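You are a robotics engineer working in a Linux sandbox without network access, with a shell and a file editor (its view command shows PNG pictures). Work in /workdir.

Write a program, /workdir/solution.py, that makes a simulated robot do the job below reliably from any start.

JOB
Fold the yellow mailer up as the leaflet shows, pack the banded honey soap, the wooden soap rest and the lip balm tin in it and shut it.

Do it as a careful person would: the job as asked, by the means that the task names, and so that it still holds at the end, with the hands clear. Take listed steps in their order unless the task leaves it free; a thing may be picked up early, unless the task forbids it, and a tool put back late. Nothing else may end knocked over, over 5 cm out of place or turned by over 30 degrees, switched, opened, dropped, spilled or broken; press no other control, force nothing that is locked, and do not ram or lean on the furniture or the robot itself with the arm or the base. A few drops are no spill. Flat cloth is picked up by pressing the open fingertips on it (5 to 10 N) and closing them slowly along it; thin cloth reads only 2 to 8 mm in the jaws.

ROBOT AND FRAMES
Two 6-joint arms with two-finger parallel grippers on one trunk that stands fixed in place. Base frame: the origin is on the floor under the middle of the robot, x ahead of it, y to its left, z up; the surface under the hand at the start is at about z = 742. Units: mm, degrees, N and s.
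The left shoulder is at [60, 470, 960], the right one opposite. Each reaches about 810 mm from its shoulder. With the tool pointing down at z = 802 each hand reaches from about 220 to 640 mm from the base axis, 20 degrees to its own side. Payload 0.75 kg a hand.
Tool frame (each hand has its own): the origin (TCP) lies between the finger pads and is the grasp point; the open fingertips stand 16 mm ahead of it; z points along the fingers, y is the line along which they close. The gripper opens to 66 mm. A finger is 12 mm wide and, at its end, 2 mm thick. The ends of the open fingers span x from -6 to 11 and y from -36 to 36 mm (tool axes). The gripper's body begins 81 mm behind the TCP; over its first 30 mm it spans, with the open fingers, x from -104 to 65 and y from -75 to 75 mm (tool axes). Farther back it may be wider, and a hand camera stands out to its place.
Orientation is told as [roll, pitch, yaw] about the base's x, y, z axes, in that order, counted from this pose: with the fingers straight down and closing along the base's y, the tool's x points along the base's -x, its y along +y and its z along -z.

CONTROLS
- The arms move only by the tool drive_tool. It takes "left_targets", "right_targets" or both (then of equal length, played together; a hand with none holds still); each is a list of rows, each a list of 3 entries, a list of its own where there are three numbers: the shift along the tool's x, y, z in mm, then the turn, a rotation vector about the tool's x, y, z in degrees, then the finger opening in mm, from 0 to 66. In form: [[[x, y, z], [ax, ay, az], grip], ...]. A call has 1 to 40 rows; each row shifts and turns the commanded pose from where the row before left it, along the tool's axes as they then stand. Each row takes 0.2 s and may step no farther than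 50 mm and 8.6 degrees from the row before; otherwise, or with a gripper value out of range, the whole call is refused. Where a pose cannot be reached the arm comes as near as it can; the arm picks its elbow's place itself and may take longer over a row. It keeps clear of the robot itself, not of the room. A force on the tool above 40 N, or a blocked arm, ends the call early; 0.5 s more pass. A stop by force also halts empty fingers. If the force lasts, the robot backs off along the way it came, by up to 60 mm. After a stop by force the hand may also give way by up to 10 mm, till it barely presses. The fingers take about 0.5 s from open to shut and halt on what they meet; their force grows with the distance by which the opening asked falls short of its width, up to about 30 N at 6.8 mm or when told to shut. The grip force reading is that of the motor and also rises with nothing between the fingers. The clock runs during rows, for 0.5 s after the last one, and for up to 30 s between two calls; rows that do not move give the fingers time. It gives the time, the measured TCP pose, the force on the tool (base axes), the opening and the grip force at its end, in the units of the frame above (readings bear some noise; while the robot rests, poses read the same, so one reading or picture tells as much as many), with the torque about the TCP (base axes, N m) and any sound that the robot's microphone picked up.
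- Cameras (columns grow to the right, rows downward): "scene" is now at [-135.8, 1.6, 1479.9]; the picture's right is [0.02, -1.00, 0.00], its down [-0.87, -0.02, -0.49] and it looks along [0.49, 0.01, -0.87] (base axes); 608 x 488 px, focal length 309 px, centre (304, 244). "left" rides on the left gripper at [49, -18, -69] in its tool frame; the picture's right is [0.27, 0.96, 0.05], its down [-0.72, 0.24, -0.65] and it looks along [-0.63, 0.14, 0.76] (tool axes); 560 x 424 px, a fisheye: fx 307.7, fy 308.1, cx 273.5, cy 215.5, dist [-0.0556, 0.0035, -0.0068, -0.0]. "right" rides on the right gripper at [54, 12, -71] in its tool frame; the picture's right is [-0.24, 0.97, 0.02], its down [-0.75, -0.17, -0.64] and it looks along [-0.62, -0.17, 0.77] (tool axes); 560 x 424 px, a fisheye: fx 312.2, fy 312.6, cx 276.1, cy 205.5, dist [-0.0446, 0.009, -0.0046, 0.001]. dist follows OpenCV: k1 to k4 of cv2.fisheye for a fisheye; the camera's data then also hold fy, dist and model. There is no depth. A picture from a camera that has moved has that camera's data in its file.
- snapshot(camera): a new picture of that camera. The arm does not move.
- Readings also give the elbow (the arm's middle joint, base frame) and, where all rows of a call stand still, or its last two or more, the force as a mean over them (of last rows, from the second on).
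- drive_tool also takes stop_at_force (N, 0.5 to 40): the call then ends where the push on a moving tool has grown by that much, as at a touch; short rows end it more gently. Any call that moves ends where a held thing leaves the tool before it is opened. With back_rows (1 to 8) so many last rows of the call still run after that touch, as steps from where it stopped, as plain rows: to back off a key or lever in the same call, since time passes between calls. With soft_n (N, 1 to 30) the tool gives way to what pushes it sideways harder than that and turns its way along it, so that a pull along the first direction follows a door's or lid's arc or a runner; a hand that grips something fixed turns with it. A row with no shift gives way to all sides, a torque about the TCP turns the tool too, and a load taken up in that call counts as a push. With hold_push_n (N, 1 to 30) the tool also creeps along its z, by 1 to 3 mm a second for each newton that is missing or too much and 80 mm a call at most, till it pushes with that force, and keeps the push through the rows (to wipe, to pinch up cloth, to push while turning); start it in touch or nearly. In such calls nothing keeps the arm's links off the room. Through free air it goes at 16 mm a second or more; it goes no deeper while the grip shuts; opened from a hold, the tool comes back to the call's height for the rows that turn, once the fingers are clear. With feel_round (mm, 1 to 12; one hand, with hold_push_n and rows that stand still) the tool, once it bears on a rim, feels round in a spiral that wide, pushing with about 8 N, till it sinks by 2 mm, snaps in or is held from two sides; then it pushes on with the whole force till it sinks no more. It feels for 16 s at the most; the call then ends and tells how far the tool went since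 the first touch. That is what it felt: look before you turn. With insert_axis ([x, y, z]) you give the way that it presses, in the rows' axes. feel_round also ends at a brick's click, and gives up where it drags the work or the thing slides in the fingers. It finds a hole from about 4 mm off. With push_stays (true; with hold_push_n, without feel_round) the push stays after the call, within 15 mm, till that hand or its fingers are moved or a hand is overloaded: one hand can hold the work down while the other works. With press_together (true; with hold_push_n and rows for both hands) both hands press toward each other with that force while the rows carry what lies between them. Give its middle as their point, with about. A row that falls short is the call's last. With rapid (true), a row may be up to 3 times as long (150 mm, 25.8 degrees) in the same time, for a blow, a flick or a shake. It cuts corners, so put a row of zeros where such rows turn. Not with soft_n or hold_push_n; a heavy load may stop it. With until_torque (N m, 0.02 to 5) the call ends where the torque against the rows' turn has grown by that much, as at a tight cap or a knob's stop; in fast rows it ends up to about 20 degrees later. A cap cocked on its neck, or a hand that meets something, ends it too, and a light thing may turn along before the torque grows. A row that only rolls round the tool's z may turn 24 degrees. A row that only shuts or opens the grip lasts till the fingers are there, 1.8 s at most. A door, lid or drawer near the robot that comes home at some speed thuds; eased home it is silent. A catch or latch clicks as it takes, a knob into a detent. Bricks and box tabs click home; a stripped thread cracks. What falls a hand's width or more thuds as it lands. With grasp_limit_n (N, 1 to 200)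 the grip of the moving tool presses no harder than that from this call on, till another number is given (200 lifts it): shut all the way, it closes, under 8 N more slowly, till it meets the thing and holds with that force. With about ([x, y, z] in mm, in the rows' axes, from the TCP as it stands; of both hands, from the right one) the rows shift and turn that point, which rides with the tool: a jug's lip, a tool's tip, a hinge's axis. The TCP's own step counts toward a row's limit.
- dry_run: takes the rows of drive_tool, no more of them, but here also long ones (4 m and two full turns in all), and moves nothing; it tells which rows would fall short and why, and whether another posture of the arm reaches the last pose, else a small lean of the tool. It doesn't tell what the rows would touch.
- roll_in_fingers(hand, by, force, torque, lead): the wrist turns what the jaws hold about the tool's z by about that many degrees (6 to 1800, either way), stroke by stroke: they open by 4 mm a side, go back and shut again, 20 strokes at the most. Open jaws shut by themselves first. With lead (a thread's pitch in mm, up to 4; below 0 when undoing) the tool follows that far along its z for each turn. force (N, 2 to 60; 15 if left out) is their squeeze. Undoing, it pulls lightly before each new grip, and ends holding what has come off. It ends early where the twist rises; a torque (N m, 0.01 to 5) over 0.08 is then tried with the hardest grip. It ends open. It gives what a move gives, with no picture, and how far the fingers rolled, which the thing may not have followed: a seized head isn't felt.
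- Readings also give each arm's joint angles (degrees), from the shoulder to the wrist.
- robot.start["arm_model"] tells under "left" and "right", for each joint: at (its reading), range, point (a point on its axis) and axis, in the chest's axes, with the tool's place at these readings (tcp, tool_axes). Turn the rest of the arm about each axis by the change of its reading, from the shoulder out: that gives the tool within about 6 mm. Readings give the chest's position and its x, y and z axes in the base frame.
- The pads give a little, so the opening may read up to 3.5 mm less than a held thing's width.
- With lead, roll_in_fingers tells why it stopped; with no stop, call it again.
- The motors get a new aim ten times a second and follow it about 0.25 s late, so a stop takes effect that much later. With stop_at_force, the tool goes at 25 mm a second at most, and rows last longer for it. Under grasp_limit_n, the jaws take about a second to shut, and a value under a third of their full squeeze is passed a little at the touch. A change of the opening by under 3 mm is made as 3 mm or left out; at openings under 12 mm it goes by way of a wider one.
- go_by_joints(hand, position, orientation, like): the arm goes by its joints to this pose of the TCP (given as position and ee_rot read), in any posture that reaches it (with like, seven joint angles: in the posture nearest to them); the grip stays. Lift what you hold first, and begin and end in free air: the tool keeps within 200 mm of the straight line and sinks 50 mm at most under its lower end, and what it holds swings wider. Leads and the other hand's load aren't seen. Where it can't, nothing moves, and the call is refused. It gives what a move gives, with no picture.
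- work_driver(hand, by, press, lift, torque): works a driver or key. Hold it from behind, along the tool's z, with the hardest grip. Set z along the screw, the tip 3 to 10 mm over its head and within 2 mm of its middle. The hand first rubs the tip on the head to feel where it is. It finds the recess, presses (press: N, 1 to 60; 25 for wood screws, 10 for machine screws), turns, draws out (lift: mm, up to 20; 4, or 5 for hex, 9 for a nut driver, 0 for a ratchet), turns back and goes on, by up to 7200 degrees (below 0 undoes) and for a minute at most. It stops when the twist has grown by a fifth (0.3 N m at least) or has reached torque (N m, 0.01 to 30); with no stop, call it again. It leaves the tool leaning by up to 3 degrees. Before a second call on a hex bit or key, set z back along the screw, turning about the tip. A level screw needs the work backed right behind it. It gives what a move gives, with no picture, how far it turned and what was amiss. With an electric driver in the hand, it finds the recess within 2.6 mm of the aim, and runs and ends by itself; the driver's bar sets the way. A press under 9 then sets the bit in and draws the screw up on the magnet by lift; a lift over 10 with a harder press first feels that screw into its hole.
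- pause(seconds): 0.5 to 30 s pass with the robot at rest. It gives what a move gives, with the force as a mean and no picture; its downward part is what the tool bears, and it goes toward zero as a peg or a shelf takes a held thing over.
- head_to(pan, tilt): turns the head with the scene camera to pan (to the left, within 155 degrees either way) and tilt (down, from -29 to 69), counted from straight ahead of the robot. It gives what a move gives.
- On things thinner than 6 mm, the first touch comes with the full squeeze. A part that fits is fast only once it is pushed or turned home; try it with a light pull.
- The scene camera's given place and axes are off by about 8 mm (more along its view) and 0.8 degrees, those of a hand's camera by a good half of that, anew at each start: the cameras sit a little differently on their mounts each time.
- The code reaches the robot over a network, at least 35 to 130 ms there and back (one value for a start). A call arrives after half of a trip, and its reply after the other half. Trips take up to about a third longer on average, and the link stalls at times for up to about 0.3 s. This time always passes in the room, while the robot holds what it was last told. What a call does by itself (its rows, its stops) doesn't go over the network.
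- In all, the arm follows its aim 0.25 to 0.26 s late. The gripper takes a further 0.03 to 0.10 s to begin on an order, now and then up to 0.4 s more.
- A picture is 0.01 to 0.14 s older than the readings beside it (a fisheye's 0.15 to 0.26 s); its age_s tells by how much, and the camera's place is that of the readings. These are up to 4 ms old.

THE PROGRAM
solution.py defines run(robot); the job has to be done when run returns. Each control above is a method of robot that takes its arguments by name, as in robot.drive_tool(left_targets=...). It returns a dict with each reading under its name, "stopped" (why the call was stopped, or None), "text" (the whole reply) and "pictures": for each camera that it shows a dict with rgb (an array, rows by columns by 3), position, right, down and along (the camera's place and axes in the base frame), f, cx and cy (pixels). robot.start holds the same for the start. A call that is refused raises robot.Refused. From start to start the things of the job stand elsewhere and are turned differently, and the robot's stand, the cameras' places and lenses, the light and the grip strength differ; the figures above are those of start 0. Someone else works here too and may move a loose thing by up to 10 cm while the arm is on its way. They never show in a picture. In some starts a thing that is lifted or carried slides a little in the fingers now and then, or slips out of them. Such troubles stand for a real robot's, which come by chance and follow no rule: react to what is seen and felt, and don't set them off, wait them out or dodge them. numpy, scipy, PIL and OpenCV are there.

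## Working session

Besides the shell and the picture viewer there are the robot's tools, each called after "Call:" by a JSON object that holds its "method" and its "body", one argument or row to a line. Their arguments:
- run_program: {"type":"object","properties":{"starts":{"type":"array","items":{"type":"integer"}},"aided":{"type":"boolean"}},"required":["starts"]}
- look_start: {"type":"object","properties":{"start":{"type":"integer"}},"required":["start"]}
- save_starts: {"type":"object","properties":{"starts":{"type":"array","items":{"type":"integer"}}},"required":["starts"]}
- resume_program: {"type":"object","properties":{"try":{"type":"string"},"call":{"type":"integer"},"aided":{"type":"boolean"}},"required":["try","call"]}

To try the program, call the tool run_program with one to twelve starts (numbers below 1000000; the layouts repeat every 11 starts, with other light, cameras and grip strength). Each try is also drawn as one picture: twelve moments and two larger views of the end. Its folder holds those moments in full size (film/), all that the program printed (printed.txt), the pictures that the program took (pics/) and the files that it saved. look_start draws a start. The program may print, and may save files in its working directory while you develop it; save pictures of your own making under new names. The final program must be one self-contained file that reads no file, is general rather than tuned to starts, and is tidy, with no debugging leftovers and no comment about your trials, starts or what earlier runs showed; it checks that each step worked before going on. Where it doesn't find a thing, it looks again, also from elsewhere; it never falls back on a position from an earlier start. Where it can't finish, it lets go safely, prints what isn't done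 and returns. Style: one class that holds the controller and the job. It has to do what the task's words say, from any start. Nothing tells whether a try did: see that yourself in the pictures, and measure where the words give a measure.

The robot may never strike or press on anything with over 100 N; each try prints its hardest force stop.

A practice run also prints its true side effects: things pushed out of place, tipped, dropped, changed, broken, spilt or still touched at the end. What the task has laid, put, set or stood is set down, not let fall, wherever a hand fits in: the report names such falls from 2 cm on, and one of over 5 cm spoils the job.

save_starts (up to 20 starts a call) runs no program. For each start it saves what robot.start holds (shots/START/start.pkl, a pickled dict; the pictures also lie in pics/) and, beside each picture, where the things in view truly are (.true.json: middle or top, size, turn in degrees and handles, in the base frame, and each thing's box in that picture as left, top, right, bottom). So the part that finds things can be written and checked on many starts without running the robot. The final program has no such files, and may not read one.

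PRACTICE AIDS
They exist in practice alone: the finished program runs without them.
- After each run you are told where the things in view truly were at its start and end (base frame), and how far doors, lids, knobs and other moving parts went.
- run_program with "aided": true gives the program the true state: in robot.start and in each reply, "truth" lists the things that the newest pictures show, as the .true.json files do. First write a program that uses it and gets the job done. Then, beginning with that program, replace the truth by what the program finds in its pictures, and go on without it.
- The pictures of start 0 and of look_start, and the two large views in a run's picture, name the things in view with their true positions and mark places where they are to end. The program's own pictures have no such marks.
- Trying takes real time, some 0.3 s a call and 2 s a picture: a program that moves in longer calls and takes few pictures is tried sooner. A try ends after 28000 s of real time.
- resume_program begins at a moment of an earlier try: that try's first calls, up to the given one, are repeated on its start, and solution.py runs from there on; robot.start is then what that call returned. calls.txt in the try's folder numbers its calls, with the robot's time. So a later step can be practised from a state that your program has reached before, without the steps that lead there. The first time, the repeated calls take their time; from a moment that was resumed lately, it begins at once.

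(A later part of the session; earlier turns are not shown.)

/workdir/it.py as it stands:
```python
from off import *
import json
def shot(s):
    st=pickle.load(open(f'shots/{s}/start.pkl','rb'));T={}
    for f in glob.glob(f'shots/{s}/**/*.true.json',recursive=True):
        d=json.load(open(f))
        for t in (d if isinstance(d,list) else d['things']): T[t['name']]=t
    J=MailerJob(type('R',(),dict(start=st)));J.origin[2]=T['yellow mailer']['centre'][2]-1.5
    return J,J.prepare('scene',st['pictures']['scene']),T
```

```bash
cd /workdir && cat src/c_move.py src/j_lid.py; cat chk.py; cat e9.py; cat build.py; ls; ls runs 2>/dev/null | tail
```

```text
    def lowest(self, hand, q):
        """True height of the lowest corner of the shut fingertips at these motor angles."""
        position, axes = self.forward(hand, q + self.zero[hand])
        return (position + axes @ TIP)[2] - np.abs(axes[2, :2]) @ [5.0, 1.5]

    def jacobian(self, hand, q):
        """Motion of the fingertips in mm per radian of each joint."""
        def tips(angles):
            position, axes = self.forward(hand, angles)
            return position + axes @ TIP
        return np.degrees([(tips(q + step) - tips(q)) / 0.01 for step in 0.01 * np.eye(6)]).T

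    def joints_for(self, hand, tip, axes, near=None):
        """Motor angles that truly bring the fingertips to this pose."""
        near = np.array([0, 0, 0, 0, 60.0, 0]) if near is None else near
        return self.inverse(hand, tip - axes @ TIP, axes, near) - self.zero[hand]

    def aimed(self, hand):
        position, axes = self.forward(hand, self.aim[hand] + self.zero[hand])
        return position + axes @ TIP, axes

    def stretch(self, hand, tip, axes):
        """Distance from the shoulder to the wrist at this pose."""
        return np.linalg.norm(tip - axes @ TIP - axes[:, 2] * HAND - SHOULDER * [1, SIDE[hand], 1])

    # ------------------------------------------------------------------ motion

    def send(self, plans, **options):
        """Plays motor angles and openings, row by row."""
        plans = {hand: self.short_rows(hand, plan) for hand, plan in plans.items()}
        first, count = 0, max(len(plan) for plan in plans.values())
        while first < count:
            targets = {}
            for hand, plan in plans.items():
                position, axes = self.forward(hand, self.command[hand])
                rows = []
                for k in range(first, min(first + 40, count)):
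                    self.command[hand], self.grip[hand] = plan[min(k, len(plan) - 1)]
                    to, to_axes = self.forward(hand, self.command[hand])
                    rows.append([(axes.T @ (to - position)).tolist(), to_rotvec(axes.T @ to_axes).tolist(), float(self.grip[hand])])
                    position, axes = to, to_axes
                targets[hand + "_targets"] = rows
            self.reading = self.robot.drive_tool(**targets, **options)
            self.clicks += self.reading["text"].count("click")
            first += 40
            if self.reading["stopped"] or "out of reach" in self.reading["text"]:
                idle = {hand: [(self.command[hand], self.grip[hand])] for hand in HANDS if hand not in plans}
                self.command = {hand: self.read_joints(hand) for hand in HANDS}
                harmless = re.search(r"row (\d+).*held thing left", self.reading["text"])
                if not harmless:
                    self.aim, self.push = dict(self.command), {hand: np.zeros(3) for hand in HANDS}
                    raise Hindered("a hand was stopped on its way")
                if idle:
                    self.send(idle)
                first += int(harmless.group(1)) - 41
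                return self.send({hand: plan[min(first, len(plan) - 1):] for hand, plan in plans.items()}, **options)

    def short_rows(self, hand, plan):
        """The plan, with rows put in where one would step too far."""
        rows, last = [], self.command[hand]
        for q, grip in plan:
            (position, axes), (to, to_axes) = self.forward(hand, last), self.forward(hand, q)
            parts = int(max(np.linalg.norm(to - position) / 44, np.linalg.norm(to_rotvec(axes.T @ to_axes)) / 7)) + 1
            rows += [(last + (q - last) * (k + 1) / parts, grip) for k in range(parts)]
            last = q
        return rows

    def within_reach(self, hand, tip, axes):
        """These tool axes, with the wrist leant toward the arm as far as the arm's length calls for."""
        away = unit(tip - SHOULDER * [1, SIDE[hand], 1] - 250 * UP)
        while axes[:, 2] @ away < 0.99 and (self.stretch(hand, tip, axes) > 588 or self.joints_for(hand, tip, axes)[1] > 66):
            axes = from_rotvec(0.4 * unit(np.cross(axes[:, 2], away))) @ axes
        return axes

    def motor_aim(self, hand):
        """What to ask of the motors so that the soft joints come to the aim and push as wanted."""
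        q = self.aim[hand] + self.sag[hand] + JOINT_SLACK * self.drag[hand]
        if self.push[hand].any():
            q = q + self.jacobian(hand, self.aim[hand]).T @ self.push[hand] / 1000 / JOINT_SPRING
        return np.clip(q, JOINT_LOW, JOINT_HIGH)

    def plan(self, hand, stations, step):
        """Rows through the stations: dicts with any of tip, axes, grip, push, step and wait."""
        rows, grip = [], self.grip[hand]
        for station in stations:
            start, (tip, axes), push = self.aim[hand], self.aimed(hand), self.push[hand]
            to = station.get("tip", tip)
            to_axes = self.within_reach(hand, to, station.get("axes", axes))
            to_push = np.asarray(station.get("push", np.zeros(3) if "tip" in station else push), float)
            grip = station.get("grip", grip)
            swing = to_rotvec(axes.T @ to_axes)
            end = self.joints_for(hand, to, to_axes, start * [1, 1, 1, 0, 0, 0.5] + [0, 0, 0, 0, 60, 0])
            wide = np.linalg.norm(swing) > 40 or np.abs(end - start)[3:].max() > 60
            turning = np.abs(end - start)[3:].sum() * 0.7 + np.abs(end - start)[:3].max() * 0.5 if wide else 0
            turning = max(turning, np.linalg.norm(swing))
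            count = int(max(1, np.ceil(np.linalg.norm(to - tip) / station.get("step", step)), np.ceil(turning / 6)))
            for share in np.arange(1, count + 1) / count:
                if wide:
                    near = start + share * (end - start)
                    now = self.forward(hand, near + self.zero[hand])[1]
                else:
                    near, now = self.aim[hand], axes @ from_rotvec(share * swing)
                point = tip + share * (to - tip)
                q = self.joints_for(hand, point, self.within_reach(hand, point, now), near)
                self.drag[hand] = np.clip(self.drag[hand] + (q - self.aim[hand]) / 0.12, -1, 1)
                self.aim[hand], self.push[hand] = q, push + share * (to_push - push)
                rows.append((self.motor_aim(hand), grip))
            rows += [rows[-1]] * station.get("wait", 0)
        return rows

    def move_both(self, stations, step=30.0, free=False, **options):
        """Takes each hand through its stations. After a move in free air the joints' sag is learnt."""
        self.send({hand: self.plan(hand, path, step) for hand, path in stations.items()}, **options)
        if free:
            for hand in stations:
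                self.sag[hand] = self.sag[hand] + 0.6 * np.clip(self.aim[hand] - self.read_joints(hand), -0.8, 0.8)

    def move(self, hand, *stations, step=30.0, free=False, **options):
        self.move_both({hand: stations}, step, free, **options)

    def dwell(self, seconds):
        self.reading = self.robot.pause(seconds=seconds)

    def force(self, hand):
        return np.array(self.reading[hand + "_wrist_force"])

    def miss(self, hand):
        return self.tip(hand)[0] - self.aimed(hand)[0]

    def settle(self, hand, within=1.5):
        """Corrects the hand in free air until it is where it was sent."""
        for _ in range(3):
            if np.linalg.norm(self.miss(hand)) < within:
                break
            error = self.aim[hand] - self.read_joints(hand)
            self.drag[hand] = np.where(np.abs(error) > 0.07, np.sign(error), self.drag[hand] * 0.5)
            self.send({hand: [(self.motor_aim(hand), self.grip[hand])]})
            self.sag[hand] = self.sag[hand] + 0.6 * np.clip(self.aim[hand] - self.read_joints(hand), -0.8, 0.8)

    @staticmethod
    def attitude(hand, ahead, inward, spin, back=0.0):
        """Tool axes: turned by spin about the vertical, the tips swung ahead and inward, then all tilted back.

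        The angles are those of the left hand; the right hand gets their mirror image."""
        side = SIDE[hand]
        return turn(1, back) @ from_rotvec([-inward * side, -ahead, 0]) @ turn(2, spin * side) @ TOOL_DOWN

    def in_room(self, point):
        """From the mailer's frame (to its back, to its left, up; from the table under its middle) to the base frame."""
        return self.origin + np.asarray(point, float) @ turn(2, self.yaw).T

    def in_mailer(self, point):
        return (point - self.origin) @ turn(2, self.yaw)

    def at(self, hand, point, attitude, jaw=0.0, push=(0, 0, 0), **more):
        """A station in the mailer's frame, mirrored for the right hand.

        jaw picks the point between the fingertips that is meant, in mm along their line of closing."""
        mirror = np.array([1, SIDE[hand], 1])
        axes = turn(2, self.yaw) @ self.attitude(hand, *attitude)
        point = self.in_room(mirror * point)
        axes = self.within_reach(hand, point - axes[:, 1] * jaw * SIDE[hand], axes)
        tip = point - axes[:, 1] * jaw * SIDE[hand]
        return dict(tip=tip, axes=axes, push=turn(2, self.yaw) @ (mirror * push), **more)

    def parked(self, hand):
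        return dict(tip=np.array([290.0, 370.0 * SIDE[hand], 1030.0]), axes=self.attitude(hand, 0, 0, -45))

    def lookout(self, hand, height=165.0):
        """The hand's place at its own side, from which its camera sees the mailer."""
        tip = np.array([335.0, 265 * SIDE[hand] + 0.8 * self.origin[1], self.origin[2] + height])
        return dict(tip=tip, axes=self.attitude(hand, 5, 25, -75))

    def aside(self, *hands):
        """Lifts hands over the work and takes them to their lookouts."""
        paths = {h: [dict(tip=self.aimed(h)[0] + 30 * UP), self.lookout(h), dict(grip=66, wait=2)] for h in hands}
        self.move_both(paths, step=40, free=True)

    def park(self):
        self.move_both({h: [dict(tip=np.r_[self.aimed(h)[0][:2], 1030.0]), self.parked(h)] for h in HANDS}, step=40, free=True)

    def go_by_joints(self, hand, tip, axes):
        q = self.joints_for(hand, tip, axes)
        position, axes = self.forward(hand, q)
        m = axes @ TOOL_DOWN
        angles = np.degrees([np.arctan2(m[2, 1], m[2, 2]), -np.arcsin(m[2, 0]), np.arctan2(m[1, 0], m[0, 0])])
        like = np.insert(q * np.where([1, 0, 0, 1, 0, 1], -SIDE[hand], 1), 2, 0)
        self.reading = self.robot.go_by_joints(hand=hand, position=position.tolist(), orientation=angles.tolist(), like=like.tolist())
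        self.command[hand] = self.aim[hand] = self.read_joints(hand)

    def back_off(self):
        """After a move was cut short: lets go of the card and brings both hands to their lookouts in their usual posture."""
        for hand in HANDS:
            with suppress(Hindered):
                self.move(hand, dict(tip=self.tip(hand)[0], grip=max(self.grip[hand], 24), wait=2))
        for hand in sorted(HANDS, key=lambda h: -self.tip(h)[0][2]):
            lookout = self.lookout(hand)
            above = self.tip(hand)[0] + (8, 0, 100)
            for tip in (above, np.r_[lookout["tip"][:2], max(above[2], lookout["tip"][2] + 50)]):
                with suppress(Hindered):
                    self.move(hand, dict(tip=tip), step=12)
            with suppress(self.robot.Refused):
                self.go_by_joints(hand, lookout["tip"] + 50 * UP, lookout["axes"])


    # ------------------------------------------------------------------ lid

    def hold_lid(self, hand):
        """Takes the upright lid from above, over the tuck flap, and presses the mailer on the table with it."""
        c = self.cut(self.size)

        def above(height, v=5, u=0, **more):
            return self.at(hand, (c["a"] + u, v, c["h"] + c["lid"] + height), (0, 16, 90), **more)
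        self.move(hand, above(c["tuck"] + 25, 190, -60, grip=66), above(c["tuck"] + 22, 20), free=True)
        self.move(hand, above(-8, step=12), free=True)
        self.move(hand, dict(grip=0, wait=3), dict(push=-7 * UP))

    def fold_wing(self, hand):
        """One finger walks a wing round to the inside of the upright lid, then the jaws pinch it flat."""
        c = self.cut(self.size)

        def round_wing(radius, t, off=(0, 0, 0), **more):
            point = (c["a"] - radius * sin(t), c["lid_b"] + radius * cos(t), c["h"] + 0.56 * c["lid"])
            return self.at(hand, np.add(point, off), (0, 62, -90), **more)

        def finger(t, off=(0, 0, 0), force=0.0):
            radius = c["wing"] - np.interp(t, (90, 140), (15, 20))
            grip = np.clip(radius * sin(t) + 26, 15, 66)
            return round_wing(radius, t, off, jaw=-grip / 2, grip=grip, push=(-force * cos(t), -force * sin(t), 0))
        self.move(hand, finger(0, (0, 30, 85)), finger(0, (25, 35, 30)), dict(finger(0, (25, 0, 0)), step=15), free=True)
        self.move(hand, *[finger(t, force=np.interp(t, (-10, 30), (0, 2.5))) for t in range(-10, 151, 20)], step=4)
        self.move(hand, round_wing(28, 172, grip=24), dict(grip=9.5, wait=3), step=5)
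        self.dwell(6)
        self.move(hand, *[finger(t) for t in (160, 130, 100, 70)], finger(70, (0, 60, 25)), step=10)

    def hold_side(self, hand, force=13):
        """Presses the mailer on the table with both fingertips on the top of a side wall."""
        def top(above, out=0.0, **more):
            return self.at(hand, (32 - self.size[1] / 2, self.size[0] / 2 - 6 + out, self.size[2] + 5 + above), (0, 24, 90), **more)
        self.move(hand, top(60, 70, grip=46), top(12, step=12), top(10), free=True)
        self.settle(hand)
        self.move(hand, top(0, step=3), dict(push=-force * UP, wait=1))

    def on_tuck(self, lid, tuck, radius, v, off=0.0):
        """A point this far along the tuck flap and off its outer face, with the lid and the flap at these angles."""
        c = self.cut(self.size)
        return np.array([c["a"] - c["lid"] * sin(lid) - radius * sin(lid + tuck) + off * cos(lid + tuck), v,
                         c["h"] + CARD / 2 + c["lid"] * cos(lid) + radius * cos(lid + tuck) + off * sin(lid + tuck)])

    def bend_tuck(self, hand):
        """Takes the tuck flap and bends it square, and no farther, as its spring is to hold the lid shut."""
        def pinched(t, radius=18, **more):
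            lid = -t / 9
            return self.at(hand, self.on_tuck(lid, t, radius, 10 + radius / 2), (0, 22, -90, -lid - t), **more)
        above = pinched(0, 80, grip=60)
        self.move(hand, dict(above, tip=above["tip"] + (-50, 150 * SIDE[hand], 0)), above, free=True)
        self.move(hand, pinched(0, step=12), free=True)
        self.move(hand, dict(grip=0, wait=3), *[pinched(t, push=-3 * UP) for t in range(0, 97, 12)])
        self.dwell(5)
        self.move(hand, pinched(75), pinched(58), dict(grip=40, wait=2), pinched(58, 80, step=12))

    def tuck_in(self, hand):
        """Brings the lid down with its front edge in the open jaws, so that the tuck flap goes in behind the front wall."""
        c = self.cut(self.size)

        def near_finger(lid, tuck, force=0.0, off=1.5):
            way = lid + tuck
            ahead, grip, down = np.interp(lid, (30, 70), (0, 15)), np.interp(lid, (10, 45), (66, 40)), np.interp(lid, (25, 58), (0, 4))
            return self.at(hand, self.on_tuck(lid, tuck, c["tuck"] - 26, -20, off), (ahead, 16, 90), grip / 2, grip=grip,
                           push=(-force * cos(way), 0, -force * sin(way) - down))
        lid, tuck = self.folds["lid"], self.folds["tuck flap"]
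        above = near_finger(lid, tuck, off=45)
        self.move(hand, dict(above, tip=above["tip"] + (-20, 220 * SIDE[hand], 15)), above,
                  dict(near_finger(lid, tuck, off=10), step=10), free=True)
        self.settle(hand)
        self.move(hand, *[near_finger(max(down, lid + 3), max(bent, tuck + 8), force)
                          for down, bent, force in ((0, 0, 1), (10, 78, 2.5), (25, 92, 3.5))], step=4)
        force = 3.5
        for down, bent in ((40, 104), (52, 112), (58, 112), (64, 112), (71, 112)):
            self.move(hand, near_finger(max(down, lid + 3), bent, force), step=3)
            force = np.clip(force + (3 - self.miss(hand)[0]) / 4, 0.5, 5)
        self.move(hand, self.on_lid(hand, 72, 3, 5, 44), step=3)
        self.let_go(OTHER[hand], rise=30, out=50)

    def on_lid(self, hand, lid, force, ahead=-5, grip=66):
        """A station with the far fingertip on the lid when it stands at this angle."""
        c = self.cut(self.size)
        radius = c["lid"] - 38
        point = (c["a"] - radius * sin(lid), -20, c["h"] + CARD + radius * cos(lid))
        return self.at(hand, point, (ahead, 16, 90), -grip / 2, grip=grip, push=-force * UP)

    def press_lid(self, hand):
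        self.move(hand, *[self.on_lid(hand, lid, force) for lid, force in ((76, 3), (90, 5), (90, 11))], step=3)
        self.dwell(8)
        self.let_go(hand, rise=50)
import sys,glob
from PIL import Image,ImageDraw
R=sorted(d for a in sys.argv[1:] for d in glob.glob(f'runs/{a}*'))
n=6;rows=(len(R)+n-1)//n
W=Image.new('RGB',(280*min(n,len(R)),440*rows))
for k,d in enumerate(R):
    sc=sorted(glob.glob(d+'/pics/*_scene.png'))
    extra=open(d+'/printed.txt').read().count('after shutting the lid')
    for r,f in enumerate((sc[max(-3-3*extra,-len(sc))],sc[-1])): W.paste(Image.open(f).convert('RGB').crop((250,185,390,295)).resize((280,220),Image.LANCZOS),(280*(k%n),440*(k//n)+220*r))
    ImageDraw.Draw(W).text((280*(k%n)+3,440*(k//n)+3),d[5:],fill=(255,0,0))
W.save('view/m.png')

def experiment(J):
    if not STATE: print('>> -1');J.lay_out();J.mark('0')
    else: J.locate(*HANDS)
    for what,act in list(J.stages())[1:][J.nstep:STOP[0]]:
        print('>>',J.nstep,what);act();J.nstep+=1;J.mark(str(J.nstep))
        if 'pack' in what and J.robot.T: thing_tr(J)
    print('DONE',J.nstep,{k:round(v) for k,v in J.true_folds().items() if abs(v-90)>5})
import sys,glob,pickle,base64,zlib
s=''.join(open(f).read() for f in sorted(glob.glob('src/*.py')))
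if len(sys.argv)>1:
    st=None
    if len(sys.argv)>2:
        st=pickle.load(open(f'runs/{sys.argv[2]}/state.pkl','rb'))[sys.argv[3]];print('resume',sys.argv[2],'call',st['ncalls'])
    s+='\n\nimport pickle,base64,zlib\nSTATE=pickle.loads(zlib.decompress(base64.b64decode(%r)))\n'%base64.b64encode(zlib.compress(pickle.dumps(st)))
    s+=open('hull.py').read()+open('devbase.py').read()+open(sys.argv[1]).read()
open('solution.py','w').write(s)
compile(s,'solution.py','exec')
build.py
chk.py
ct.py
dev.py
devbase.py
e1.py
e10.py
e11.py
e12.py
e13.py
e2.py
e3.py
e4.py
e5.py
e6.py
e7.py
e8.py
e9.py
ed.py
f_fold_old.txt
final_v1.py
final_v2.py
final_v3.py
final_v4.py
ft.py
hull.py
ins.py
inside.pkl
it.py
lt.py
mont.py
off.py
p
pd.py
pics
pp.py
pq.py
pt.py
pv.py
q
runs
s
sagfit.py
shots
solution.py
src
st.py
start0
t.py
t2.py
tt.py
view
vt.py
087_start140
087_start141
087_start142
087_start143
087_start144
087_start145
087_start146
087_start147
087_start148
087_start149
```

```bash
cd /workdir && cat runs/087_start149/printed.txt; ls runs/087_start149/pics | grep png | tail -75 | tr '\n' ' '; sed -n '465,600p' runs/087_start149/calls.txt | cut -c1-170; cat pv.py; cat devbase.py
```

```text
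Not right yet after drawing the blank into place.
Not right yet after folding the front wall.
While packing the lip balm tin: the lip balm tin is no longer where it was seen.
Not right yet after packing the lip balm tin.
While packing the lip balm tin: the fingers missed the lip balm tin.
Not right yet after packing the lip balm tin.
While packing the lip balm tin: the lip balm tin is no longer where it was seen.
Not right yet after packing the lip balm tin.
While packing the lip balm tin: a thing slipped out of the fingers.
Not right yet after packing the lip balm tin.
Stopped: packing the lip balm tin did not work. Not done: pack the lip balm tin, fold the left wing, fold the right wing, fold the tuck flap, shut the lid.
340_left.png 350_scene.png 351_left.png 352_right.png 355_scene.png 356_left.png 366_scene.png 367_left.png 368_right.png 373_scene.png 374_left.png 375_right.png 379_scene.png 380_right.png 392_scene.png 393_left.png 394_right.png 399_scene.png 400_left.png 401_right.png 402_scene.png 403_left.png 404_right.png 406_scene.png 410_left.png 427_scene.png 428_left.png 429_right.png 430_scene.png 431_left.png 432_right.png 434_scene.png 439_right.png 456_scene.png 457_left.png 458_right.png 459_scene.png 460_left.png 461_right.png 463_scene.png 464_left.png 465_right.png 467_left.png 468_right.png 471_scene.png 474_scene.png 477_scene.png 480_scene.png 485_right.png 495_scene.png 496_left.png 497_right.png 499_scene.png 504_right.png 522_scene.png 523_left.png 524_right.png 526_scene.png 527_left.png 528_right.png 530_left.png 531_right.png 534_scene.png 537_scene.png 540_scene.png 543_scene.png 548_right.png 558_scene.png 559_left.png 560_right.png 562_scene.png 567_right.png 585_scene.png 586_left.png 587_right.png 465 1004.4 s drive_tool
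466 1004.5 s snapshot
467 1009.2 s drive_tool
468 1011.1 s drive_tool
469 1012.3 s drive_tool
470 1013.3 s pause
471 1013.4 s snapshot
472 1016.2 s drive_tool
473 1016.9 s drive_tool
474 1017.8 s drive_tool
475 1018.7 s drive_tool
476 1020.1 s drive_tool
477 1021.0 s drive_tool
478 1023.0 s drive_tool
479 1025.5 s drive_tool
480 1026.7 s drive_tool
481 1027.8 s drive_tool
482 1030.2 s drive_tool
483 1032.7 s drive_tool
484 1034.5 s go_by_joints
485 1036.8 s drive_tool
486 1038.6 s drive_tool
487 1040.0 s go_by_joints
488 1042.0 s drive_tool
489 1042.0 s snapshot
490 1042.1 s snapshot
491 1042.2 s snapshot
492 1045.5 s drive_tool
493 1045.6 s snapshot
494 1045.8 s snapshot
495 1045.9 s snapshot
496 1048.8 s drive_tool
497 1048.8 s snapshot
498 1049.0 s snapshot
499 1050.4 s head_to
500 1051.5 s pause
501 1051.5 s snapshot
502 1053.2 s head_to
503 1054.2 s pause
504 1054.2 s snapshot
505 1055.7 s head_to
506 1056.7 s pause
507 1056.8 s snapshot
508 1058.1 s head_to
509 1059.1 s pause
510 1059.2 s snapshot
511 1063.2 s drive_tool
512 1065.0 s drive_tool
513 1066.0 s drive_tool
514 1067.0 s pause
515 1067.0 s snapshot
516 1068.5 s drive_tool
517 1069.6 s drive_tool
518 1072.0 s drive_tool
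519 1072.8 s drive_tool
520 1073.7 s go_by_joints
521 1076.1 s drive_tool
522 1078.6 s drive_tool
523 1080.0 s go_by_joints
524 1082.0 s drive_tool
525 1082.0 s snapshot
526 1082.1 s snapshot
527 1082.2 s snapshot
528 1085.5 s drive_tool
529 1085.5 s snapshot
530 1090.2 s drive_tool
531 1091.9 s drive_tool
532 1092.9 s drive_tool
533 1093.9 s pause
534 1094.0 s snapshot
535 1096.8 s drive_tool
536 1098.1 s drive_tool
537 1099.1 s drive_tool
538 1100.8 s drive_tool
539 1101.9 s drive_tool
540 1103.8 s drive_tool
541 1104.6 s drive_tool
542 1106.5 s drive_tool
543 1107.7 s drive_tool
544 1108.9 s drive_tool
545 1111.2 s drive_tool
546 1113.8 s drive_tool
547 1115.5 s go_by_joints
548 1117.9 s drive_tool
549 1120.7 s drive_tool
550 1122.3 s go_by_joints
551 1124.4 s drive_tool
552 1124.5 s snapshot
553 1124.5 s snapshot
554 1124.6 s snapshot
555 1126.1 s drive_tool
556 1127.3 s drive_tool
557 1129.6 s drive_tool
558 1130.5 s drive_tool
559 1131.4 s go_by_joints
560 1133.7 s drive_tool
561 1134.5 s drive_tool
562 1135.4 s go_by_joints
563 1137.4 s drive_tool
from it import *
def pic(f,z):
    d=json.load(open(f[:-4]+'.json'));d['rgb']=np.ascontiguousarray(cv2.imread(f)[...,::-1])
    J=MailerJob(type('R',(),dict(start=ST)));J.origin[2]=z
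    return J,J.prepare('scene',d)
ST=pickle.load(open('shots/0/start.pkl','rb'))
def masks(v):
    m=np.zeros_like(v['rgb']);m[v['clear']]=(60,60,160);m[v['mat']]=(0,140,0);m[v['card']]=(255,220,0);return m
import time,copy
np.set_printoptions(precision=1,suppress=True,linewidth=200)
DEVTRIES=4;STOP=[99];LOG=[];PICS=[];QUIET=['let_go','feel_card','park','aside','views_of_blank','unhand']
class Spy:
    def __init__(s,robot): s.r=robot;s.start=robot.start;s.Refused=robot.Refused;s.n=STATE['ncalls'] if STATE else 0;s.T={};s.fresh=set();s.eat(robot.start)
    def eat(s,r):
        for t in r.get('truth') or []: n=t['name'].replace('yellow mailer ','');s.T[n]=t;s.fresh.add(n)
    def __getattr__(s,k):
        def f(**kw):
            r=getattr(s.r,k)(**kw);s.n+=1;s.eat(r)
            ex=[l for l in r['text'].replace('; the commanded pose is now the measured one','').split('\n') if not l.startswith(('left_','right_','time','chest','head','left joints','right joints','taken','stops so far'))]
            if ex and k!='dry_run': print('  !!',s.n,k,ex)
            return r
        return f
class Dev(MailerJob):
    def __init__(s,robot):
        spy=Spy(robot)
        if STATE:
            MailerJob.__init__(s,spy);s.__dict__.update({k:v for k,v in STATE.items() if k!='ncalls'});s.robot=spy
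        else: MailerJob.__init__(s,spy)
        s.states={};s.views=[]
    def mark(s,name):
        s.states[name]=dict(copy.deepcopy({k:v for k,v in s.__dict__.items() if k not in('robot','states','views')}),ncalls=s.robot.n)
        s.states[name]['reading']={k:v for k,v in s.reading.items() if k not in('pictures','truth')}
        pickle.dump(s.states,open('state.pkl','wb'));print('== mark',name,'call',s.robot.n,'t',s.reading['time'])
    def look(s,c):
        v=MailerJob.look(s,c)
        s.views.append(dict({k:x for k,x in v.items() if not(isinstance(x,np.ndarray) and x.ndim>=2 and x.size>999 and k!='rgb')},n=s.robot.n,truth=copy.deepcopy(s.robot.T),state={k:copy.deepcopy(x) for k,x in s.__dict__.items() if k in('origin','yaw','size','zero','mount','folds')}))
        return v
    def true_pose(s):
        m=s.robot.T['yellow mailer'];return np.array(m['centre']),m['yaw']+90
    def true_frame(s):
        c,y=s.true_pose()
        if not hasattr(s,'toff'): s.toff=(s.origin-c,s.yaw-y)
        return c+s.toff[0],y+s.toff[1]
    def true_folds(s): return {n:t['now'] for n,t in s.robot.T.items() if n in CREASES}
    def sync(s):
        o,s.yaw=s.true_frame();s.origin=np.r_[o[:2],s.origin[2]];s.folds.update(s.true_folds())
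    def near(s,h):
        if not hasattr(s,'toff'): return ''
        keep=s.origin,s.yaw;s.origin,s.yaw=s.true_frame()
        r=near(s,h,*s.tip(h),s.reading[h+'_grip_width'],s.true_folds(),3);s.origin,s.yaw=keep;return r
    def je(s,h):
        q=s.read_joints(h);Jp=s.jacobian(h,q);R=s.forward(h,q)[1]
        ax=np.array([to_rotvec(s.forward(h,q+d)[1]@R.T) for d in np.eye(6)])
        tau=Jp.T@np.array(s.reading[h+'_wrist_force'])/1000+ax@(np.array(s.reading[h+'_moment'])-np.cross(R@TIP/1000,s.reading[h+'_wrist_force']))
        print('      je',np.array2string(s.command[h]-q-s.sag[h],precision=2),'tau',np.array2string(-tau,precision=2))
    def note(s,tag): s.tr(tag,getattr(s,'last',HANDS))
    verbose=1;both=0
    def move_both(s,st,step=30.,free=False,**o):
        import sys
        f=sys._getframe(1)
        while f.f_code.co_name in('move',): f=f.f_back
        try: MailerJob.move_both(s,st,step,free,**o)
        except Hindered: s.tr('HINDERED '+f.f_code.co_name);print('   apart',apart(s,*[(*s.tip(h),s.grip[h]) for h in HANDS]));raise
        if Dev.verbose and (not free or Dev.verbose>1 or max(np.linalg.norm(s.miss(h)) for h in st)>7) and f.f_code.co_name not in QUIET: s.tr(f.f_code.co_name[-9:],HANDS if Dev.both else list(st))
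    nstep=0
    def locate(s,*hands,worked=()):
        r=MailerJob.locate(s,*hands,worked=worked)
        for v in s.views[-1-len(hands):]: v.update(truth=copy.deepcopy(s.robot.T),toff=getattr(s,'toff',None),group=s.robot.n,step=s.nstep,worked=worked,loose=set(s.loose))
        ab=lambda n:''.join(w[0] for w in n.split()) if n!='lid' else n
        o=f'{s.robot.n} loc a{s.agreed:.2f} {s.origin[0]:.0f},{s.origin[1]:.0f},{s.yaw:.0f} '+' '.join(f'{ab(n)}{s.folds[n]:.0f}' for n in CREASES if n in worked or n in s.loose)
        if hasattr(s,'toff'):
            c,y=s.true_frame();e=np.r_[(s.origin-c)[:2],2*(s.yaw-y)];tf=s.true_folds()
            x=(f' {e}' if np.abs(e).max()>3 else '')+''.join(f' {ab(n)}{s.folds[n]:.0f}/{tf[n]:.0f}' for n in tf if abs(s.folds[n]-tf[n])>(4 if n in CREASES[:3] else 18))
            if x: o+=' VERR'+x
        print(o);return r
    def survey(s):
        MailerJob.survey(s);s.__dict__.pop('toff',None)
        if s.robot.T: s.true_frame()
        print('SURVEY',s.origin,round(s.yaw),s.size,s.robot.T and s.toff[0])
    def adjust(s,v,m): r=MailerJob.adjust(s,v,m);print('adjust',len(v),round(r,2));return r
    def pinpoint(s,h,t):
        r=MailerJob.pinpoint(s,h,t);o=f"{s.robot.n} pin {r['name'][-4:]} {t['score']:.2f}>{r['score']:.2f} {r['place']} y{r['yaw']:.0f} w{r['size'][1]:.0f}"
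        if hasattr(s,'toff'): u=true_thing(s,r['name']);o+=f" err{r['place']-u['place']} y{(r['yaw']-u['yaw']+90)%180-90:.0f} w{u['size'][1]}"
        print(o);return r
    def step(s,what,act,done,**k):
        n=[0]
        def a():
            n[0]+=1
            if n[0]>1: print('RETRY',what)
            if n[0]>DEVTRIES: raise Unfinished('dev stop')
            try: act()
            except Hindered as e: print(s.robot.n,'HINDERED:',e);raise
        MailerJob.step(s,what,a,done,**k)
    def send(s,plans,**o):
        r=MailerJob.send(s,plans,**o);s.last=list(plans)
        for h in plans:
            LOG.append((h,s.command[h],s.aim[h],s.read_joints(h),s.reading[h+'_wrist_force'],s.reading[h+'_moment'],s.drag[h],s.push[h]))
            if np.abs(s.read_joints(h)-s.command[h])[3:].max()>8: print('  WRIST',s.robot.n,h,s.read_joints(h)[3:],s.command[h][3:])
        return r
    def dump(s): pickle.dump(s.views,open('views.pkl','wb'));pickle.dump(LOG,open('log.pkl','wb'))
    def tr(s,tag='',hands=HANDS):
        T=s.robot.T;ab=lambda n:''.join(w[0] for w in n.split()) if n!='lid' else n
        out=f'{s.robot.n} {tag}:'
        for h in hands:
            out+=f" {h[0].upper()}{s.in_mailer(s.tip(h)[0]).round().astype(int)} m{(s.miss(h)@turn(2,s.yaw)).round().astype(int)} F{(np.array(s.reading[h+'_wrist_force'])@turn(2,s.yaw)).round().astype(int)} g{s.reading[h+'_grip_width']:.0f}:{s.reading[h+'_finger_force']:.0f} <{s.near(h)}>"
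        m=T.get('yellow mailer')
        if m and hasattr(s,'toff'):
            o,y=s.true_frame();out+=' '
            if np.abs(s.in_mailer(o)).max()>1.6 or abs(y-s.yaw)>.9 or m['tilt']: out+=f"box{s.in_mailer(o).round().astype(int)} y{y-s.yaw:.0f} t{m['tilt']} "
        last=Dev.__dict__.get('lastf',{})
        ch={n:t['now'] for n,t in sorted(T.items()) if 'now' in t and abs(t['now']-last.get(n,0))>1.5};Dev.lastf={**last,**ch}
        print(out+' '.join(f"{ab(n)}={x:.0f}" for n,x in ch.items()))
        s.robot.fresh=set()
def run(robot):
    J=Dev(robot)
    try: experiment(J)
    except Exception as e:
        import traceback;print('EXC',repr(e),[(f.name,f.line[:50]) for f in traceback.extract_tb(e.__traceback__)[1:]][-4:])
    finally: J.dump();print('.'+' '*2600)
def true_thing(J,n):
    t=J.robot.T[n];return dict(place=(np.array(t['centre'])+J.toff[0])[:2],yaw=t['yaw']+J.toff[1],size=t['size'],round='tin' in n)
def thing_tr(J):
    o,y=J.true_frame()
    for n in ('banded honey soap','wooden soap rest','lip balm tin'):
        t=J.robot.T.get(n)
        if t: print('  ',n[-4:],((np.array(t['centre'])+J.toff[0]-o)@turn(2,y)).round(),t['yaw']-round(y),t.get('tilt'),end='')
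    print()
```

```bash
cd /workdir && python3 build.py e9.py && cat mont.py q s st.py it.py | head -120
```

```text
import sys
from PIL import Image, ImageDraw
def mont(files,out,cols=3,scale=1.0,rot=False,crop=None):
    ims=[]
    for f in files:
        im=Image.open(f).convert('RGB')
        if crop: im=im.crop(crop)
        if rot and 'scene' not in f: im=im.rotate(180)
        im=im.resize((int(im.width*scale),int(im.height*scale)),Image.LANCZOS)
        ImageDraw.Draw(im).text((3,3),'/'.join(f.split('/')[-3:]).replace('pics/',''),fill=(255,0,0))
        ims.append(im)
    w=max(i.width for i in ims);h=max(i.height for i in ims)
    W=Image.new('RGB',(w*min(cols,len(ims)),h*((len(ims)+cols-1)//cols)))
    for k,im in enumerate(ims): W.paste(im,((k%cols)*w,(k//cols)*h))
    W.save(out)
if __name__=='__main__':
    import argparse
    a=argparse.ArgumentParser();a.add_argument('files',nargs='+');a.add_argument('-o',default='view/m.png');a.add_argument('-c',type=int,default=3);a.add_argument('-s',type=float,default=1);a.add_argument('-r',action='store_true');a.add_argument('--crop',type=int,nargs=4)
    a=a.parse_args();mont(a.files,a.o,a.c,a.s,a.r,a.crop)
#!/bin/bash
for d in $(ls -d /workdir/runs/* | tail -${1:-1}); do echo "## ${d##*/}"; awk '/^>> /{k=$2} /EXC|HINDERED|WRIST|RETRY|VERR|DONE|SURVEY/ || (/!!/ && !/held thing|click/){print k": "$0}' $d/printed.txt | sed 's/  */ /g; s/\[ /[/g; s/-0\b/0/g' | cut -c1-${2:-170} | head -${3:-14}; done
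#!/bin/bash
# ./s run fromstep tostep [width]
awk -v a=$2 -v b=${3:-$2} '/^>> /{k=$2} k!="" && k>=a && k<=b && !/== mark/' /workdir/runs/$1/printed.txt | sed 's/  */ /g; s/\[ /[/g; s/ y0 t0//; s/ t0//; s/ <>//g; s/-0\b/0/g' | cut -c1-${4:-170}
"""true and best false coarse scores of the things in the pictures of dev runs, plain and with the mailer painted out"""
from pv import *
from multiprocessing import Pool
def one(run):
    out=[]
    for v in pickle.load(open(f'runs/{run}/views.pkl','rb')):
        if 'group' in v or not v['state']['zero']['left'].any() or not v['truth']: continue
        J=MailerJob(type('R',(),dict(start=ST)));J.__dict__.update(v['state']);J.model=J.make_model();h=v['camera']
        for n in THINGS:
            if n not in v['truth']: continue
            c=np.array(v['truth'][n]['centre'][:2]);lo,hi=np.array((210,-620)),np.array((720,680))
            if np.linalg.norm(c-J.origin[:2])<100: continue
            if h!='scene':
                p,R=J.forward(h,v['joints'][h]+J.zero[h]);tip=p+R@TIP
                if np.linalg.norm(tip[:2]-c)>25 or abs(tip[2]-J.origin[2]-100)>15: continue
                lo,hi=c-150,c+150
            elif n!=TIN and v['n']%4: continue
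            J.read_joints=lambda k:v['joints'][k];J.read_pose=lambda k:J.forward(k,v['joints'][k])
            w=J.prepare(h,v);r=[]
            for ver in (w,J.without_mailer(w)):
                t=J.match_thing(n,ver,lo,hi,4.0,[0] if n==TIN else range(0,180,15),[1])
                r+=[t['score'],np.linalg.norm(t['place']-c)]
                px=J.project(w,np.array([[*(c+(44 if n==TIN else 62)*np.array([cos(a),sin(a)])),J.origin[2]+12] for a in range(0,360,20)]))
                col=ver['colour'].copy();cv2.fillPoly(col,[px.astype(np.int32)],np.median([J.sample(l,px) for l in cv2.split(col)],1).tolist())
                r+=[J.match_thing(n,dict(ver,colour=col),lo,hi,4.0,[0] if n==TIN else range(0,180,15),[1])['score']]
            out.append((n,h=='scene',f"{run}/{v['n']}",r))
    return out
if __name__=='__main__':
    R=sum(Pool(2).map(one,[d[5:] for a in sys.argv[1:] for d in sorted(glob.glob(f'runs/{a}*'))]),[])
    for n in THINGS:
      for sc in (True,False):
        L=[x for x in R if x[0]==n and x[1]==sc];a=np.array([x[3] for x in L])
        print(n,'scene' if sc else 'hand',len(a))
        for k in (0,3): print('   true',np.percentile(a[:,k],[0,5,50])*100,'false',np.percentile(a[:,k+2],[50,95,100])*100,L[a[:,k].argmin()][2],L[a[:,k+2].argmax()][2],'off',[x[2][9:] for x in L if x[3][k+1]>20][:5])
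from off import *
import json
def shot(s):
    st=pickle.load(open(f'shots/{s}/start.pkl','rb'));T={}
    for f in glob.glob(f'shots/{s}/**/*.true.json',recursive=True):
        d=json.load(open(f))
        for t in (d if isinstance(d,list) else d['things']): T[t['name']]=t
    J=MailerJob(type('R',(),dict(start=st)));J.origin[2]=T['yellow mailer']['centre'][2]-1.5
    return J,J.prepare('scene',st['pictures']['scene']),T
```

Call:
{"method": "run_program", "body": {
  "starts": [149,139],
  "aided": true
}}

```text
start 149: the program ran to its end; ended at 761 s after 489 calls; force stops 0; side effects: none; picture: runs/088_start149/film.png
truly, at the start (base frame, mm): yellow mailer middle [333.0, 129.0, 747.0], turned -94.0 degrees; banded honey soap middle [392.0, 418.0, 756.0], turned 119.0 degrees; yellow mailer inside top [337.0, 128.0, 748.0], turned -94.0 degrees; wooden soap rest middle [506.0, -208.0, 754.0], turned 25.0 degrees; lip balm tin middle [343.0, -194.0, 754.0], turned -85.0 degrees; yellow mailer right wall top middle [322.0, -33.0, 747.0], turned to 0.0 degrees (shut 90.0, open 0.0); yellow mailer right inner wall middle [320.0, -65.0, 747.0], turned to 0.0 degrees (shut 90.0, open 0.0); yellow mailer right outer wall middle [325.0, -1.0, 747.0], turned to -0.0 degrees (shut 90.0, open 0.0); yellow mailer right front ear middle [241.0, 13.0, 747.0], turned to -0.0 degrees (shut 90.0, open 0.0); yellow mailer left outer wall middle [342.0, 258.0, 747.0], turned to -0.0 degrees (shut 90.0, open 0.0); yellow mailer left wall top middle [344.0, 290.0, 747.0], turned to 0.0 degrees (shut 90.0, open 0.0); yellow mailer left back ear middle [425.0, 244.0, 747.0], turned to 0.0 degrees (shut 90.0, open 0.0); yellow mailer right back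 ear middle [409.0, 2.0, 747.0], turned to 0.0 degrees (shut 90.0, open 0.0); yellow mailer left inner wall middle [346.0, 322.0, 747.0], turned to 0.0 degrees (shut 90.0, open 0.0); yellow mailer left front ear middle [257.0, 255.0, 747.0], turned to -0.0 degrees (shut 90.0, open 0.0); yellow mailer back wall middle [418.0, 123.0, 747.0], turned to -0.0 degrees (shut 90.0, open 0.0)
truly, at the end (base frame, mm): yellow mailer middle [406.0, 20.0, 747.0], turned -90.0 degrees; banded honey soap middle [392.0, 418.0, 756.0], turned 119.0 degrees; yellow mailer inside top [410.0, 20.0, 748.0], turned -90.0 degrees; wooden soap rest middle [376.0, -326.0, 754.0], turned -179.0 degrees; lip balm tin middle [306.0, -300.0, 754.0], turned -85.0 degrees; yellow mailer left inner wall middle [406.0, 213.0, 747.0], turned to -0.0 degrees (shut 90.0, open 0.0); yellow mailer right inner wall middle [406.0, -174.0, 747.0], turned to -0.1 degrees (shut 90.0, open 0.0); yellow mailer left front ear middle [336.0, 139.0, 772.0], turned to -21.3 degrees (shut 90.0, open 0.0); yellow mailer left wall top middle [406.0, 181.0, 747.0], turned to 0.2 degrees (shut 90.0, open 0.0); yellow mailer right front ear middle [336.0, -100.0, 772.0], turned to -21.3 degrees (shut 90.0, open 0.0); yellow mailer right wall top middle [406.0, -142.0, 747.0], turned to 0.0 degrees (shut 90.0, open 0.0); yellow mailer left outer wall middle [406.0, 149.0, 747.0], turned to 0.1 degrees (shut 90.0, open 0.0); yellow mailer left lid wing middle [500.0, 130.0, 853.0], turned to 0.1 degrees (shut 90.0, open 0.0); yellow mailer right outer wall middle [406.0, -110.0, 747.0], turned to 0.0 degrees (shut 90.0, open 0.0); yellow mailer right lid wing middle [500.0, -90.0, 853.0], turned to 0.1 degrees (shut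 90.0, open 0.0); yellow mailer left back ear middle [471.0, 141.0, 773.0], turned to 0.1 degrees (shut 90.0, open 0.0)
truly, parts that move: yellow mailer right wall top turns from 90 (shut) to 0 (open) degrees: 0 at the start, 0 to 0.1 on the way, 0 at the end; yellow mailer right inner wall turns from 90 (shut) to 0 (open) degrees: 0 at the start, -0.1 to 0 on the way, -0.1 at the end; yellow mailer right outer wall turns from 90 (shut) to 0 (open) degrees: -0 at the start, -0.8 to 0.7 on the way, 0 at the end; yellow mailer right front ear turns from 90 (shut) to 0 (open) degrees: -0 at the start, -46.6 to -0 on the way, -21.3 at the end; yellow mailer left outer wall turns from 90 (shut) to 0 (open) degrees: -0 at the start, -1.8 to 0.7 on the way, 0.1 at the end; yellow mailer left wall top turns from 90 (shut) to 0 (open) degrees: 0 at the start, 0 to 0.2 on the way, 0.2 at the end; yellow mailer left back ear turns from 90 (shut) to 0 (open) degrees: 0 at the start, -0.1 to 0.1 on the way, 0.1 at the end; yellow mailer right back ear turns from 90 (shut) to 0 (open) degrees: 0 at the start, 0 to 0.2 on the way, 0.1 at the end

start 139: the program ran to its end; ended at 1192 s after 537 calls; force stops 0; side effects: none; picture: runs/088_start139/film.png
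truly, at the start (base frame, mm): yellow mailer middle [315.0, -46.0, 746.0], turned -92.0 degrees; banded honey soap middle [414.0, 356.0, 756.0], turned 8.0 degrees; yellow mailer inside top [320.0, -46.0, 747.0], turned -92.0 degrees; wooden soap rest middle [434.0, -347.0, 753.0], turned 163.0 degrees; lip balm tin middle [307.0, -301.0, 753.0], turned -76.0 degrees; yellow mailer right back ear middle [395.0, -175.0, 746.0], turned to 0.0 degrees (shut 90.0, open 0.0); yellow mailer right lid wing middle [480.0, -167.0, 746.0], turned to 0.0 degrees (shut 90.0, open 0.0); yellow mailer right inner wall middle [308.0, -246.0, 746.0], turned to 0.0 degrees (shut 90.0, open 0.0); yellow mailer right wall top middle [310.0, -214.0, 746.0], turned to 0.0 degrees (shut 90.0, open 0.0); yellow mailer left outer wall middle [320.0, 89.0, 746.0], turned to -0.0 degrees (shut 90.0, open 0.0); yellow mailer left back ear middle [403.0, 77.0, 746.0], turned to 0.0 degrees (shut 90.0, open 0.0); yellow mailer right outer wall middle [311.0, -181.0, 746.0], turned to 0.0 degrees (shut 90.0, open 0.0); yellow mailer back wall middle [401.0, -49.0, 746.0], turned to -0.0 degrees (shut 90.0, open 0.0); yellow mailer left wall top middle [321.0, 122.0, 746.0], turned to 0.0 degrees (shut 90.0, open 0.0); yellow mailer left front ear middle [236.0, 83.0, 746.0], turned to -0.0 degrees (shut 90.0, open 0.0); yellow mailer left inner wall middle [322.0, 155.0, 746.0], turned to 0.0 degrees (shut 90.0, open 0.0)
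truly, at the end (base frame, mm): yellow mailer right wall top middle [368.0, -104.0, 806.0], turned to 88.3 degrees (shut 90.0, open 0.0); yellow mailer left wall top middle [377.0, 100.0, 805.0], turned to 88.6 degrees (shut 90.0, open 0.0); yellow mailer right outer wall middle [368.0, -107.0, 776.0], turned to 89.5 degrees (shut 90.0, open 0.0); yellow mailer right inner wall middle [368.0, -100.0, 776.0], turned to 91.0 degrees (shut 90.0, open 0.0); yellow mailer left outer wall middle [378.0, 103.0, 776.0], turned to 89.5 degrees (shut 90.0, open 0.0); yellow mailer left inner wall middle [377.0, 96.0, 776.0], turned to 90.7 degrees (shut 90.0, open 0.0); yellow mailer lid middle [373.0, -2.0, 803.0], turned to 91.5 degrees (shut 90.0, open 0.0); yellow mailer front wall middle [317.0, 0.0, 775.0], turned to 89.4 degrees (shut 90.0, open 0.0)
truly, parts that move: yellow mailer right back ear turns from 90 (shut) to 0 (open) degrees: 0 at the start, 0 to 172 on the way, 89.5 at the end; yellow mailer right lid wing turns from 90 (shut) to 0 (open) degrees: 0 at the start, 0 to 167.1 on the way, 97.6 at the end; yellow mailer right inner wall turns from 90 (shut) to 0 (open) degrees: 0 at the start, 0 to 100.1 on the way, 91 at the end; yellow mailer right wall top turns from 90 (shut) to 0 (open) degrees: 0 at the start, 0 to 99.1 on the way, 88.3 at the end; yellow mailer left outer wall turns from 90 (shut) to 0 (open) degrees: -0 at the start, -2.1 to 90.5 on the way, 89.5 at the end; yellow mailer left back ear turns from 90 (shut) to 0 (open) degrees: 0 at the start, -0.1 to 172 on the way, 89.5 at the end; yellow mailer right outer wall turns from 90 (shut) to 0 (open) degrees: 0 at the start, -0.4 to 90.5 on the way, 89.5 at the end; yellow mailer back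 wall turns from 90 (shut) to 0 (open) degrees: -0 at the start, -0 to 136.9 on the way, 91.3 at the end
```

```bash
cd /workdir && ./q 2 200 30; ./s 088_start139 16 16
```

```text
## 088_start139
-1: SURVEY [318.9 -48.4 744.6] -3 [211.9 110.9 60. ] [3.9 -2.4 -1.4]
-1: RETRY drawing the blank into place
-1: SURVEY [387.3 0.1 744.7] 0 [211.7 110.7 59.9] [3.3 -2.9 -1.3]
16: 523 loc a0.71 376,-3,-3 lid83 VERR lid83/91
16: 527 loc a0.79 375,-2,-3 lid97 tf100 VERR lid97/91
16: RETRY shutting the lid
16: DONE 17 {'right lid wing': 98, 'left lid wing': 99}
## 088_start149
-1: SURVEY [328.4 128.6 743.6] -4 [201.7 112.7 58.4] [-4.6 0.4 -3.4]
-1: RETRY drawing the blank into place
-1: SURVEY [387.1 0.8 744.1] 0 [201.1 112.6 58.2] [-4.9 -1.2 -2.9]
1: 302 HINDERED: the lip balm tin is no longer where it was seen
1: RETRY setting the lip balm tin aside
1: 355 HINDERED: the lip balm tin is no longer where it was seen
1: RETRY setting the lip balm tin aside
1: 408 HINDERED: the lip balm tin is no longer where it was seen
1: RETRY setting the lip balm tin aside
1: 461 HINDERED: the lip balm tin is no longer where it was seen
1: EXC Unfinished('setting the lip balm tin aside did not work') [('done', 'self.make_room()'), ('make_room', 'self.step(f"setting the {name} aside", partial(sel'), ('step', 'MailerJob.step(s,what,a,d
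>> 16 shut the lid
501 hold_side: R[-25 -100 65] m[-1 0 0] F[0 0 18] g46:0 <fp0/row 1,fp0/rwt 0,fp0/riw 2,fm0/rfe 2,fm0/row 1,fm0/rwt 0,fm0/riw 2> 
503 loc a0.82 379,-3,-2 lid-3
508 tuck_in: L[16 -19 153] m[4 1 7] F[2 -5 6] g55:1 <fp0/tf 0> bw=91 lid=24 tf=87
509 tuck_in: L[-6 -19 129] m[3 1 6] F[-2 -1 6] g44:2 <fp0/tf 0> lid=40 tf=108
510 tuck_in: L[-17 -19 106] m[1 1 3] F[-1 -3 3] g40:2 <fp0/tf 0,fm0/lid 1> lid=49 tf=114
511 tuck_in: L[-18 -19 99] m[3 1 5] F[-2 -3 5] g41:3 <fp0/tf 0,fm0/lid 0> lid=54 tf=116
512 tuck_in: L[-20 -19 94] m[5 1 9] F[-4 1 5] g42:8 <fp0/tf -1,fm0/lid 0> bw=90 lid=58
513 tuck_in: L[-24 -19 77] m[2 0 4] F[-6 2 8] g40:5 <fp0/tf 0,fm0/lid 0> bw=88 lid=75 rlw=101
514 tuck_in: L[-28 -18 84] m[4 2 1] F[-1 2 2] g46:2 <fp0/tf 0,fm0/lid 0> bw=91 lid=69 tf=103
516 press_lid: L[-42 -17 64] m[5 3 -1] F[2 -1 12] g66:0 <fm0/lid 0> box[-4 -1 0] y-2 lid=91 rlw=98 tf=88
523 loc a0.71 376,-3,-3 lid83 VERR lid83/91
527 loc a0.79 375,-2,-3 lid97 tf100 VERR lid97/91
Not right yet after shutting the lid.
RETRY shutting the lid
529 press_lid: L[-45 -18 64] m[1 1 -2] F[-2 4 22] g65:0 <fm0/lid 0> box[1 -2 0] y0 
536 loc a0.76 376,-5,-3 lid88
DONE 17 {'right lid wing': 98, 'left lid wing': 99}
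. 
```

```bash
cd /workdir && ./s 088_start149 1 1 | grep -v raise_front | head -40; ls runs/088_start149/pics | grep png | awk -F_ '$1>270 && $1<312' | tr '\n' ' '; cd runs/088_start149/pics; python3 /workdir/mont.py $(ls *.png | awk -F_ '$1>278 && $1<312' | head -12) -o /workdir/view/m.png -c 4 -s 0.8
```

```text
>> 1 raise the front wall
244 hold: R[10 -77 4] m[0 2 0] F[-6 -8 24] g0:20 <fp0/base 0,fm0/base -1> bw=70
246 loc a0.80 393,6,1 fw58 bw71
247 ise_front: L[-77 -44 30] m[9 2 -2] F[-1 0 1] g66:0 box[-2 2 0] 
248 ise_front: L[-36 -36 50] m[-4 -2 -3] F[-5 2 0] g19:2 <fm0/fw 1> box[3 4 0] y-2 fw=105
249 ise_front: L[-14 -37 37] m[-4 -5 -2] F[-6 6 10] g16:1 <fp3/fw 3,fm0/fw 0> box[3 4 0] y-3 fw=139 lfe=-7 rfe=-7
251 ise_front: L[-2 -39 33] m[-1 -7 6] F[-4 2 22] g16:0 <fp0/fw 1,fm0/fw 0> box[11 3 0] fw=145 lfe=-17 rfe=-17
253 ise_front: L[-67 -30 57] m[4 2 -1] F[1 -4 -2] g23:0 <fp0/fw 0> box[8 12 0] y-1 fw=81 lfe=-21 rfe=-21
258 loc a0.91 401,18,0 fw81 bw70 lfe-20 rfe-20
302 pin tin 0.62>0.31 [190. -236.] y0 w44 err[-111.1 65.2] y85 w46.0
302 HINDERED: the lip balm tin is no longer where it was seen
While setting the lip balm tin aside: the lip balm tin is no longer where it was seen.
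303 back_off: L[-70 256 159] m[-1 -3 -1] F[1 0 2] g66:0 
304 back_off: R[-134 -210 98] m[0 0 -1] F[0 -1 0] g66:0 
305 back_off: L[-63 257 260] m[-2 1 1] F[0 0 -1] g66:0 
306 back_off: L[-68 261 259] m[-1 0 0] F[2 -1 0] g66:0 
308 back_off: R[-128 -212 202] m[-2 -1 4] F[0 1 -2] g66:0 
309 back_off: R[-68 -270 219] m[-3 -1 4] F[0 1 -1] g66:0 
Not right yet after setting the lip balm tin aside.
RETRY setting the lip balm tin aside
355 pin tin 0.61>0.31 [190. -234.] y0 w44 err[-111.1 67.2] y85 w46.0
355 HINDERED: the lip balm tin is no longer where it was seen
While setting the lip balm tin aside: the lip balm tin is no longer where it was seen.
356 back_off: L[-61 261 164] m[3 0 0] F[-2 0 0] g66:0 
357 back_off: R[-133 -208 99] m[0 0 -1] F[1 2 0] g66:0 
358 back_off: L[-54 264 264] m[-1 3 0] F[0 0 -1] g66:0 
359 back_off: L[-66 263 264] m[1 2 0] F[2 -1 2] g66:0 
361 back_off: R[-128 -206 201] m[-2 2 2] F[0 0 -1] g66:0 
362 back_off: R[-68 -268 219] m[-3 1 4] F[1 0 -2] g66:0 
Not right yet after setting the lip balm tin aside.
RETRY setting the lip balm tin aside
408 pin tin 0.61>0.27 [282. -212.] y0 w44 err[-19.1 89.2] y85 w46.0
408 HINDERED: the lip balm tin is no longer where it was seen
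While setting the lip balm tin aside: the lip balm tin is no longer where it was seen.
409 back_off: L[-63 257 162] m[1 -1 0] F[-1 1 0] g66:0 
410 back_off: R[-160 -191 100] m[2 -1 0] F[0 -3 0] g66:0 
411 back_off: L[-56 260 264] m[-1 3 2] F[0 -1 -2] g66:0 
412 back_off: L[-68 265 263] m[-1 4 1] F[2 -1 1] g66:0 
414 back_off: R[-151 -193 201] m[1 -2 1] F[0 0 -2] g66:0 
415 back_off: R[-65 -269 215] m[0 0 0] F[1 1 -1] g66:0 
271_left.png 272_right.png 275_scene.png 276_left.png 287_scene.png 288_left.png 289_right.png 291_scene.png 292_left.png 293_right.png 295_left.png 296_right.png 299_scene.png 302_scene.png 305_scene.png 308_scene.png 310_scene.png 311_left.png 
```

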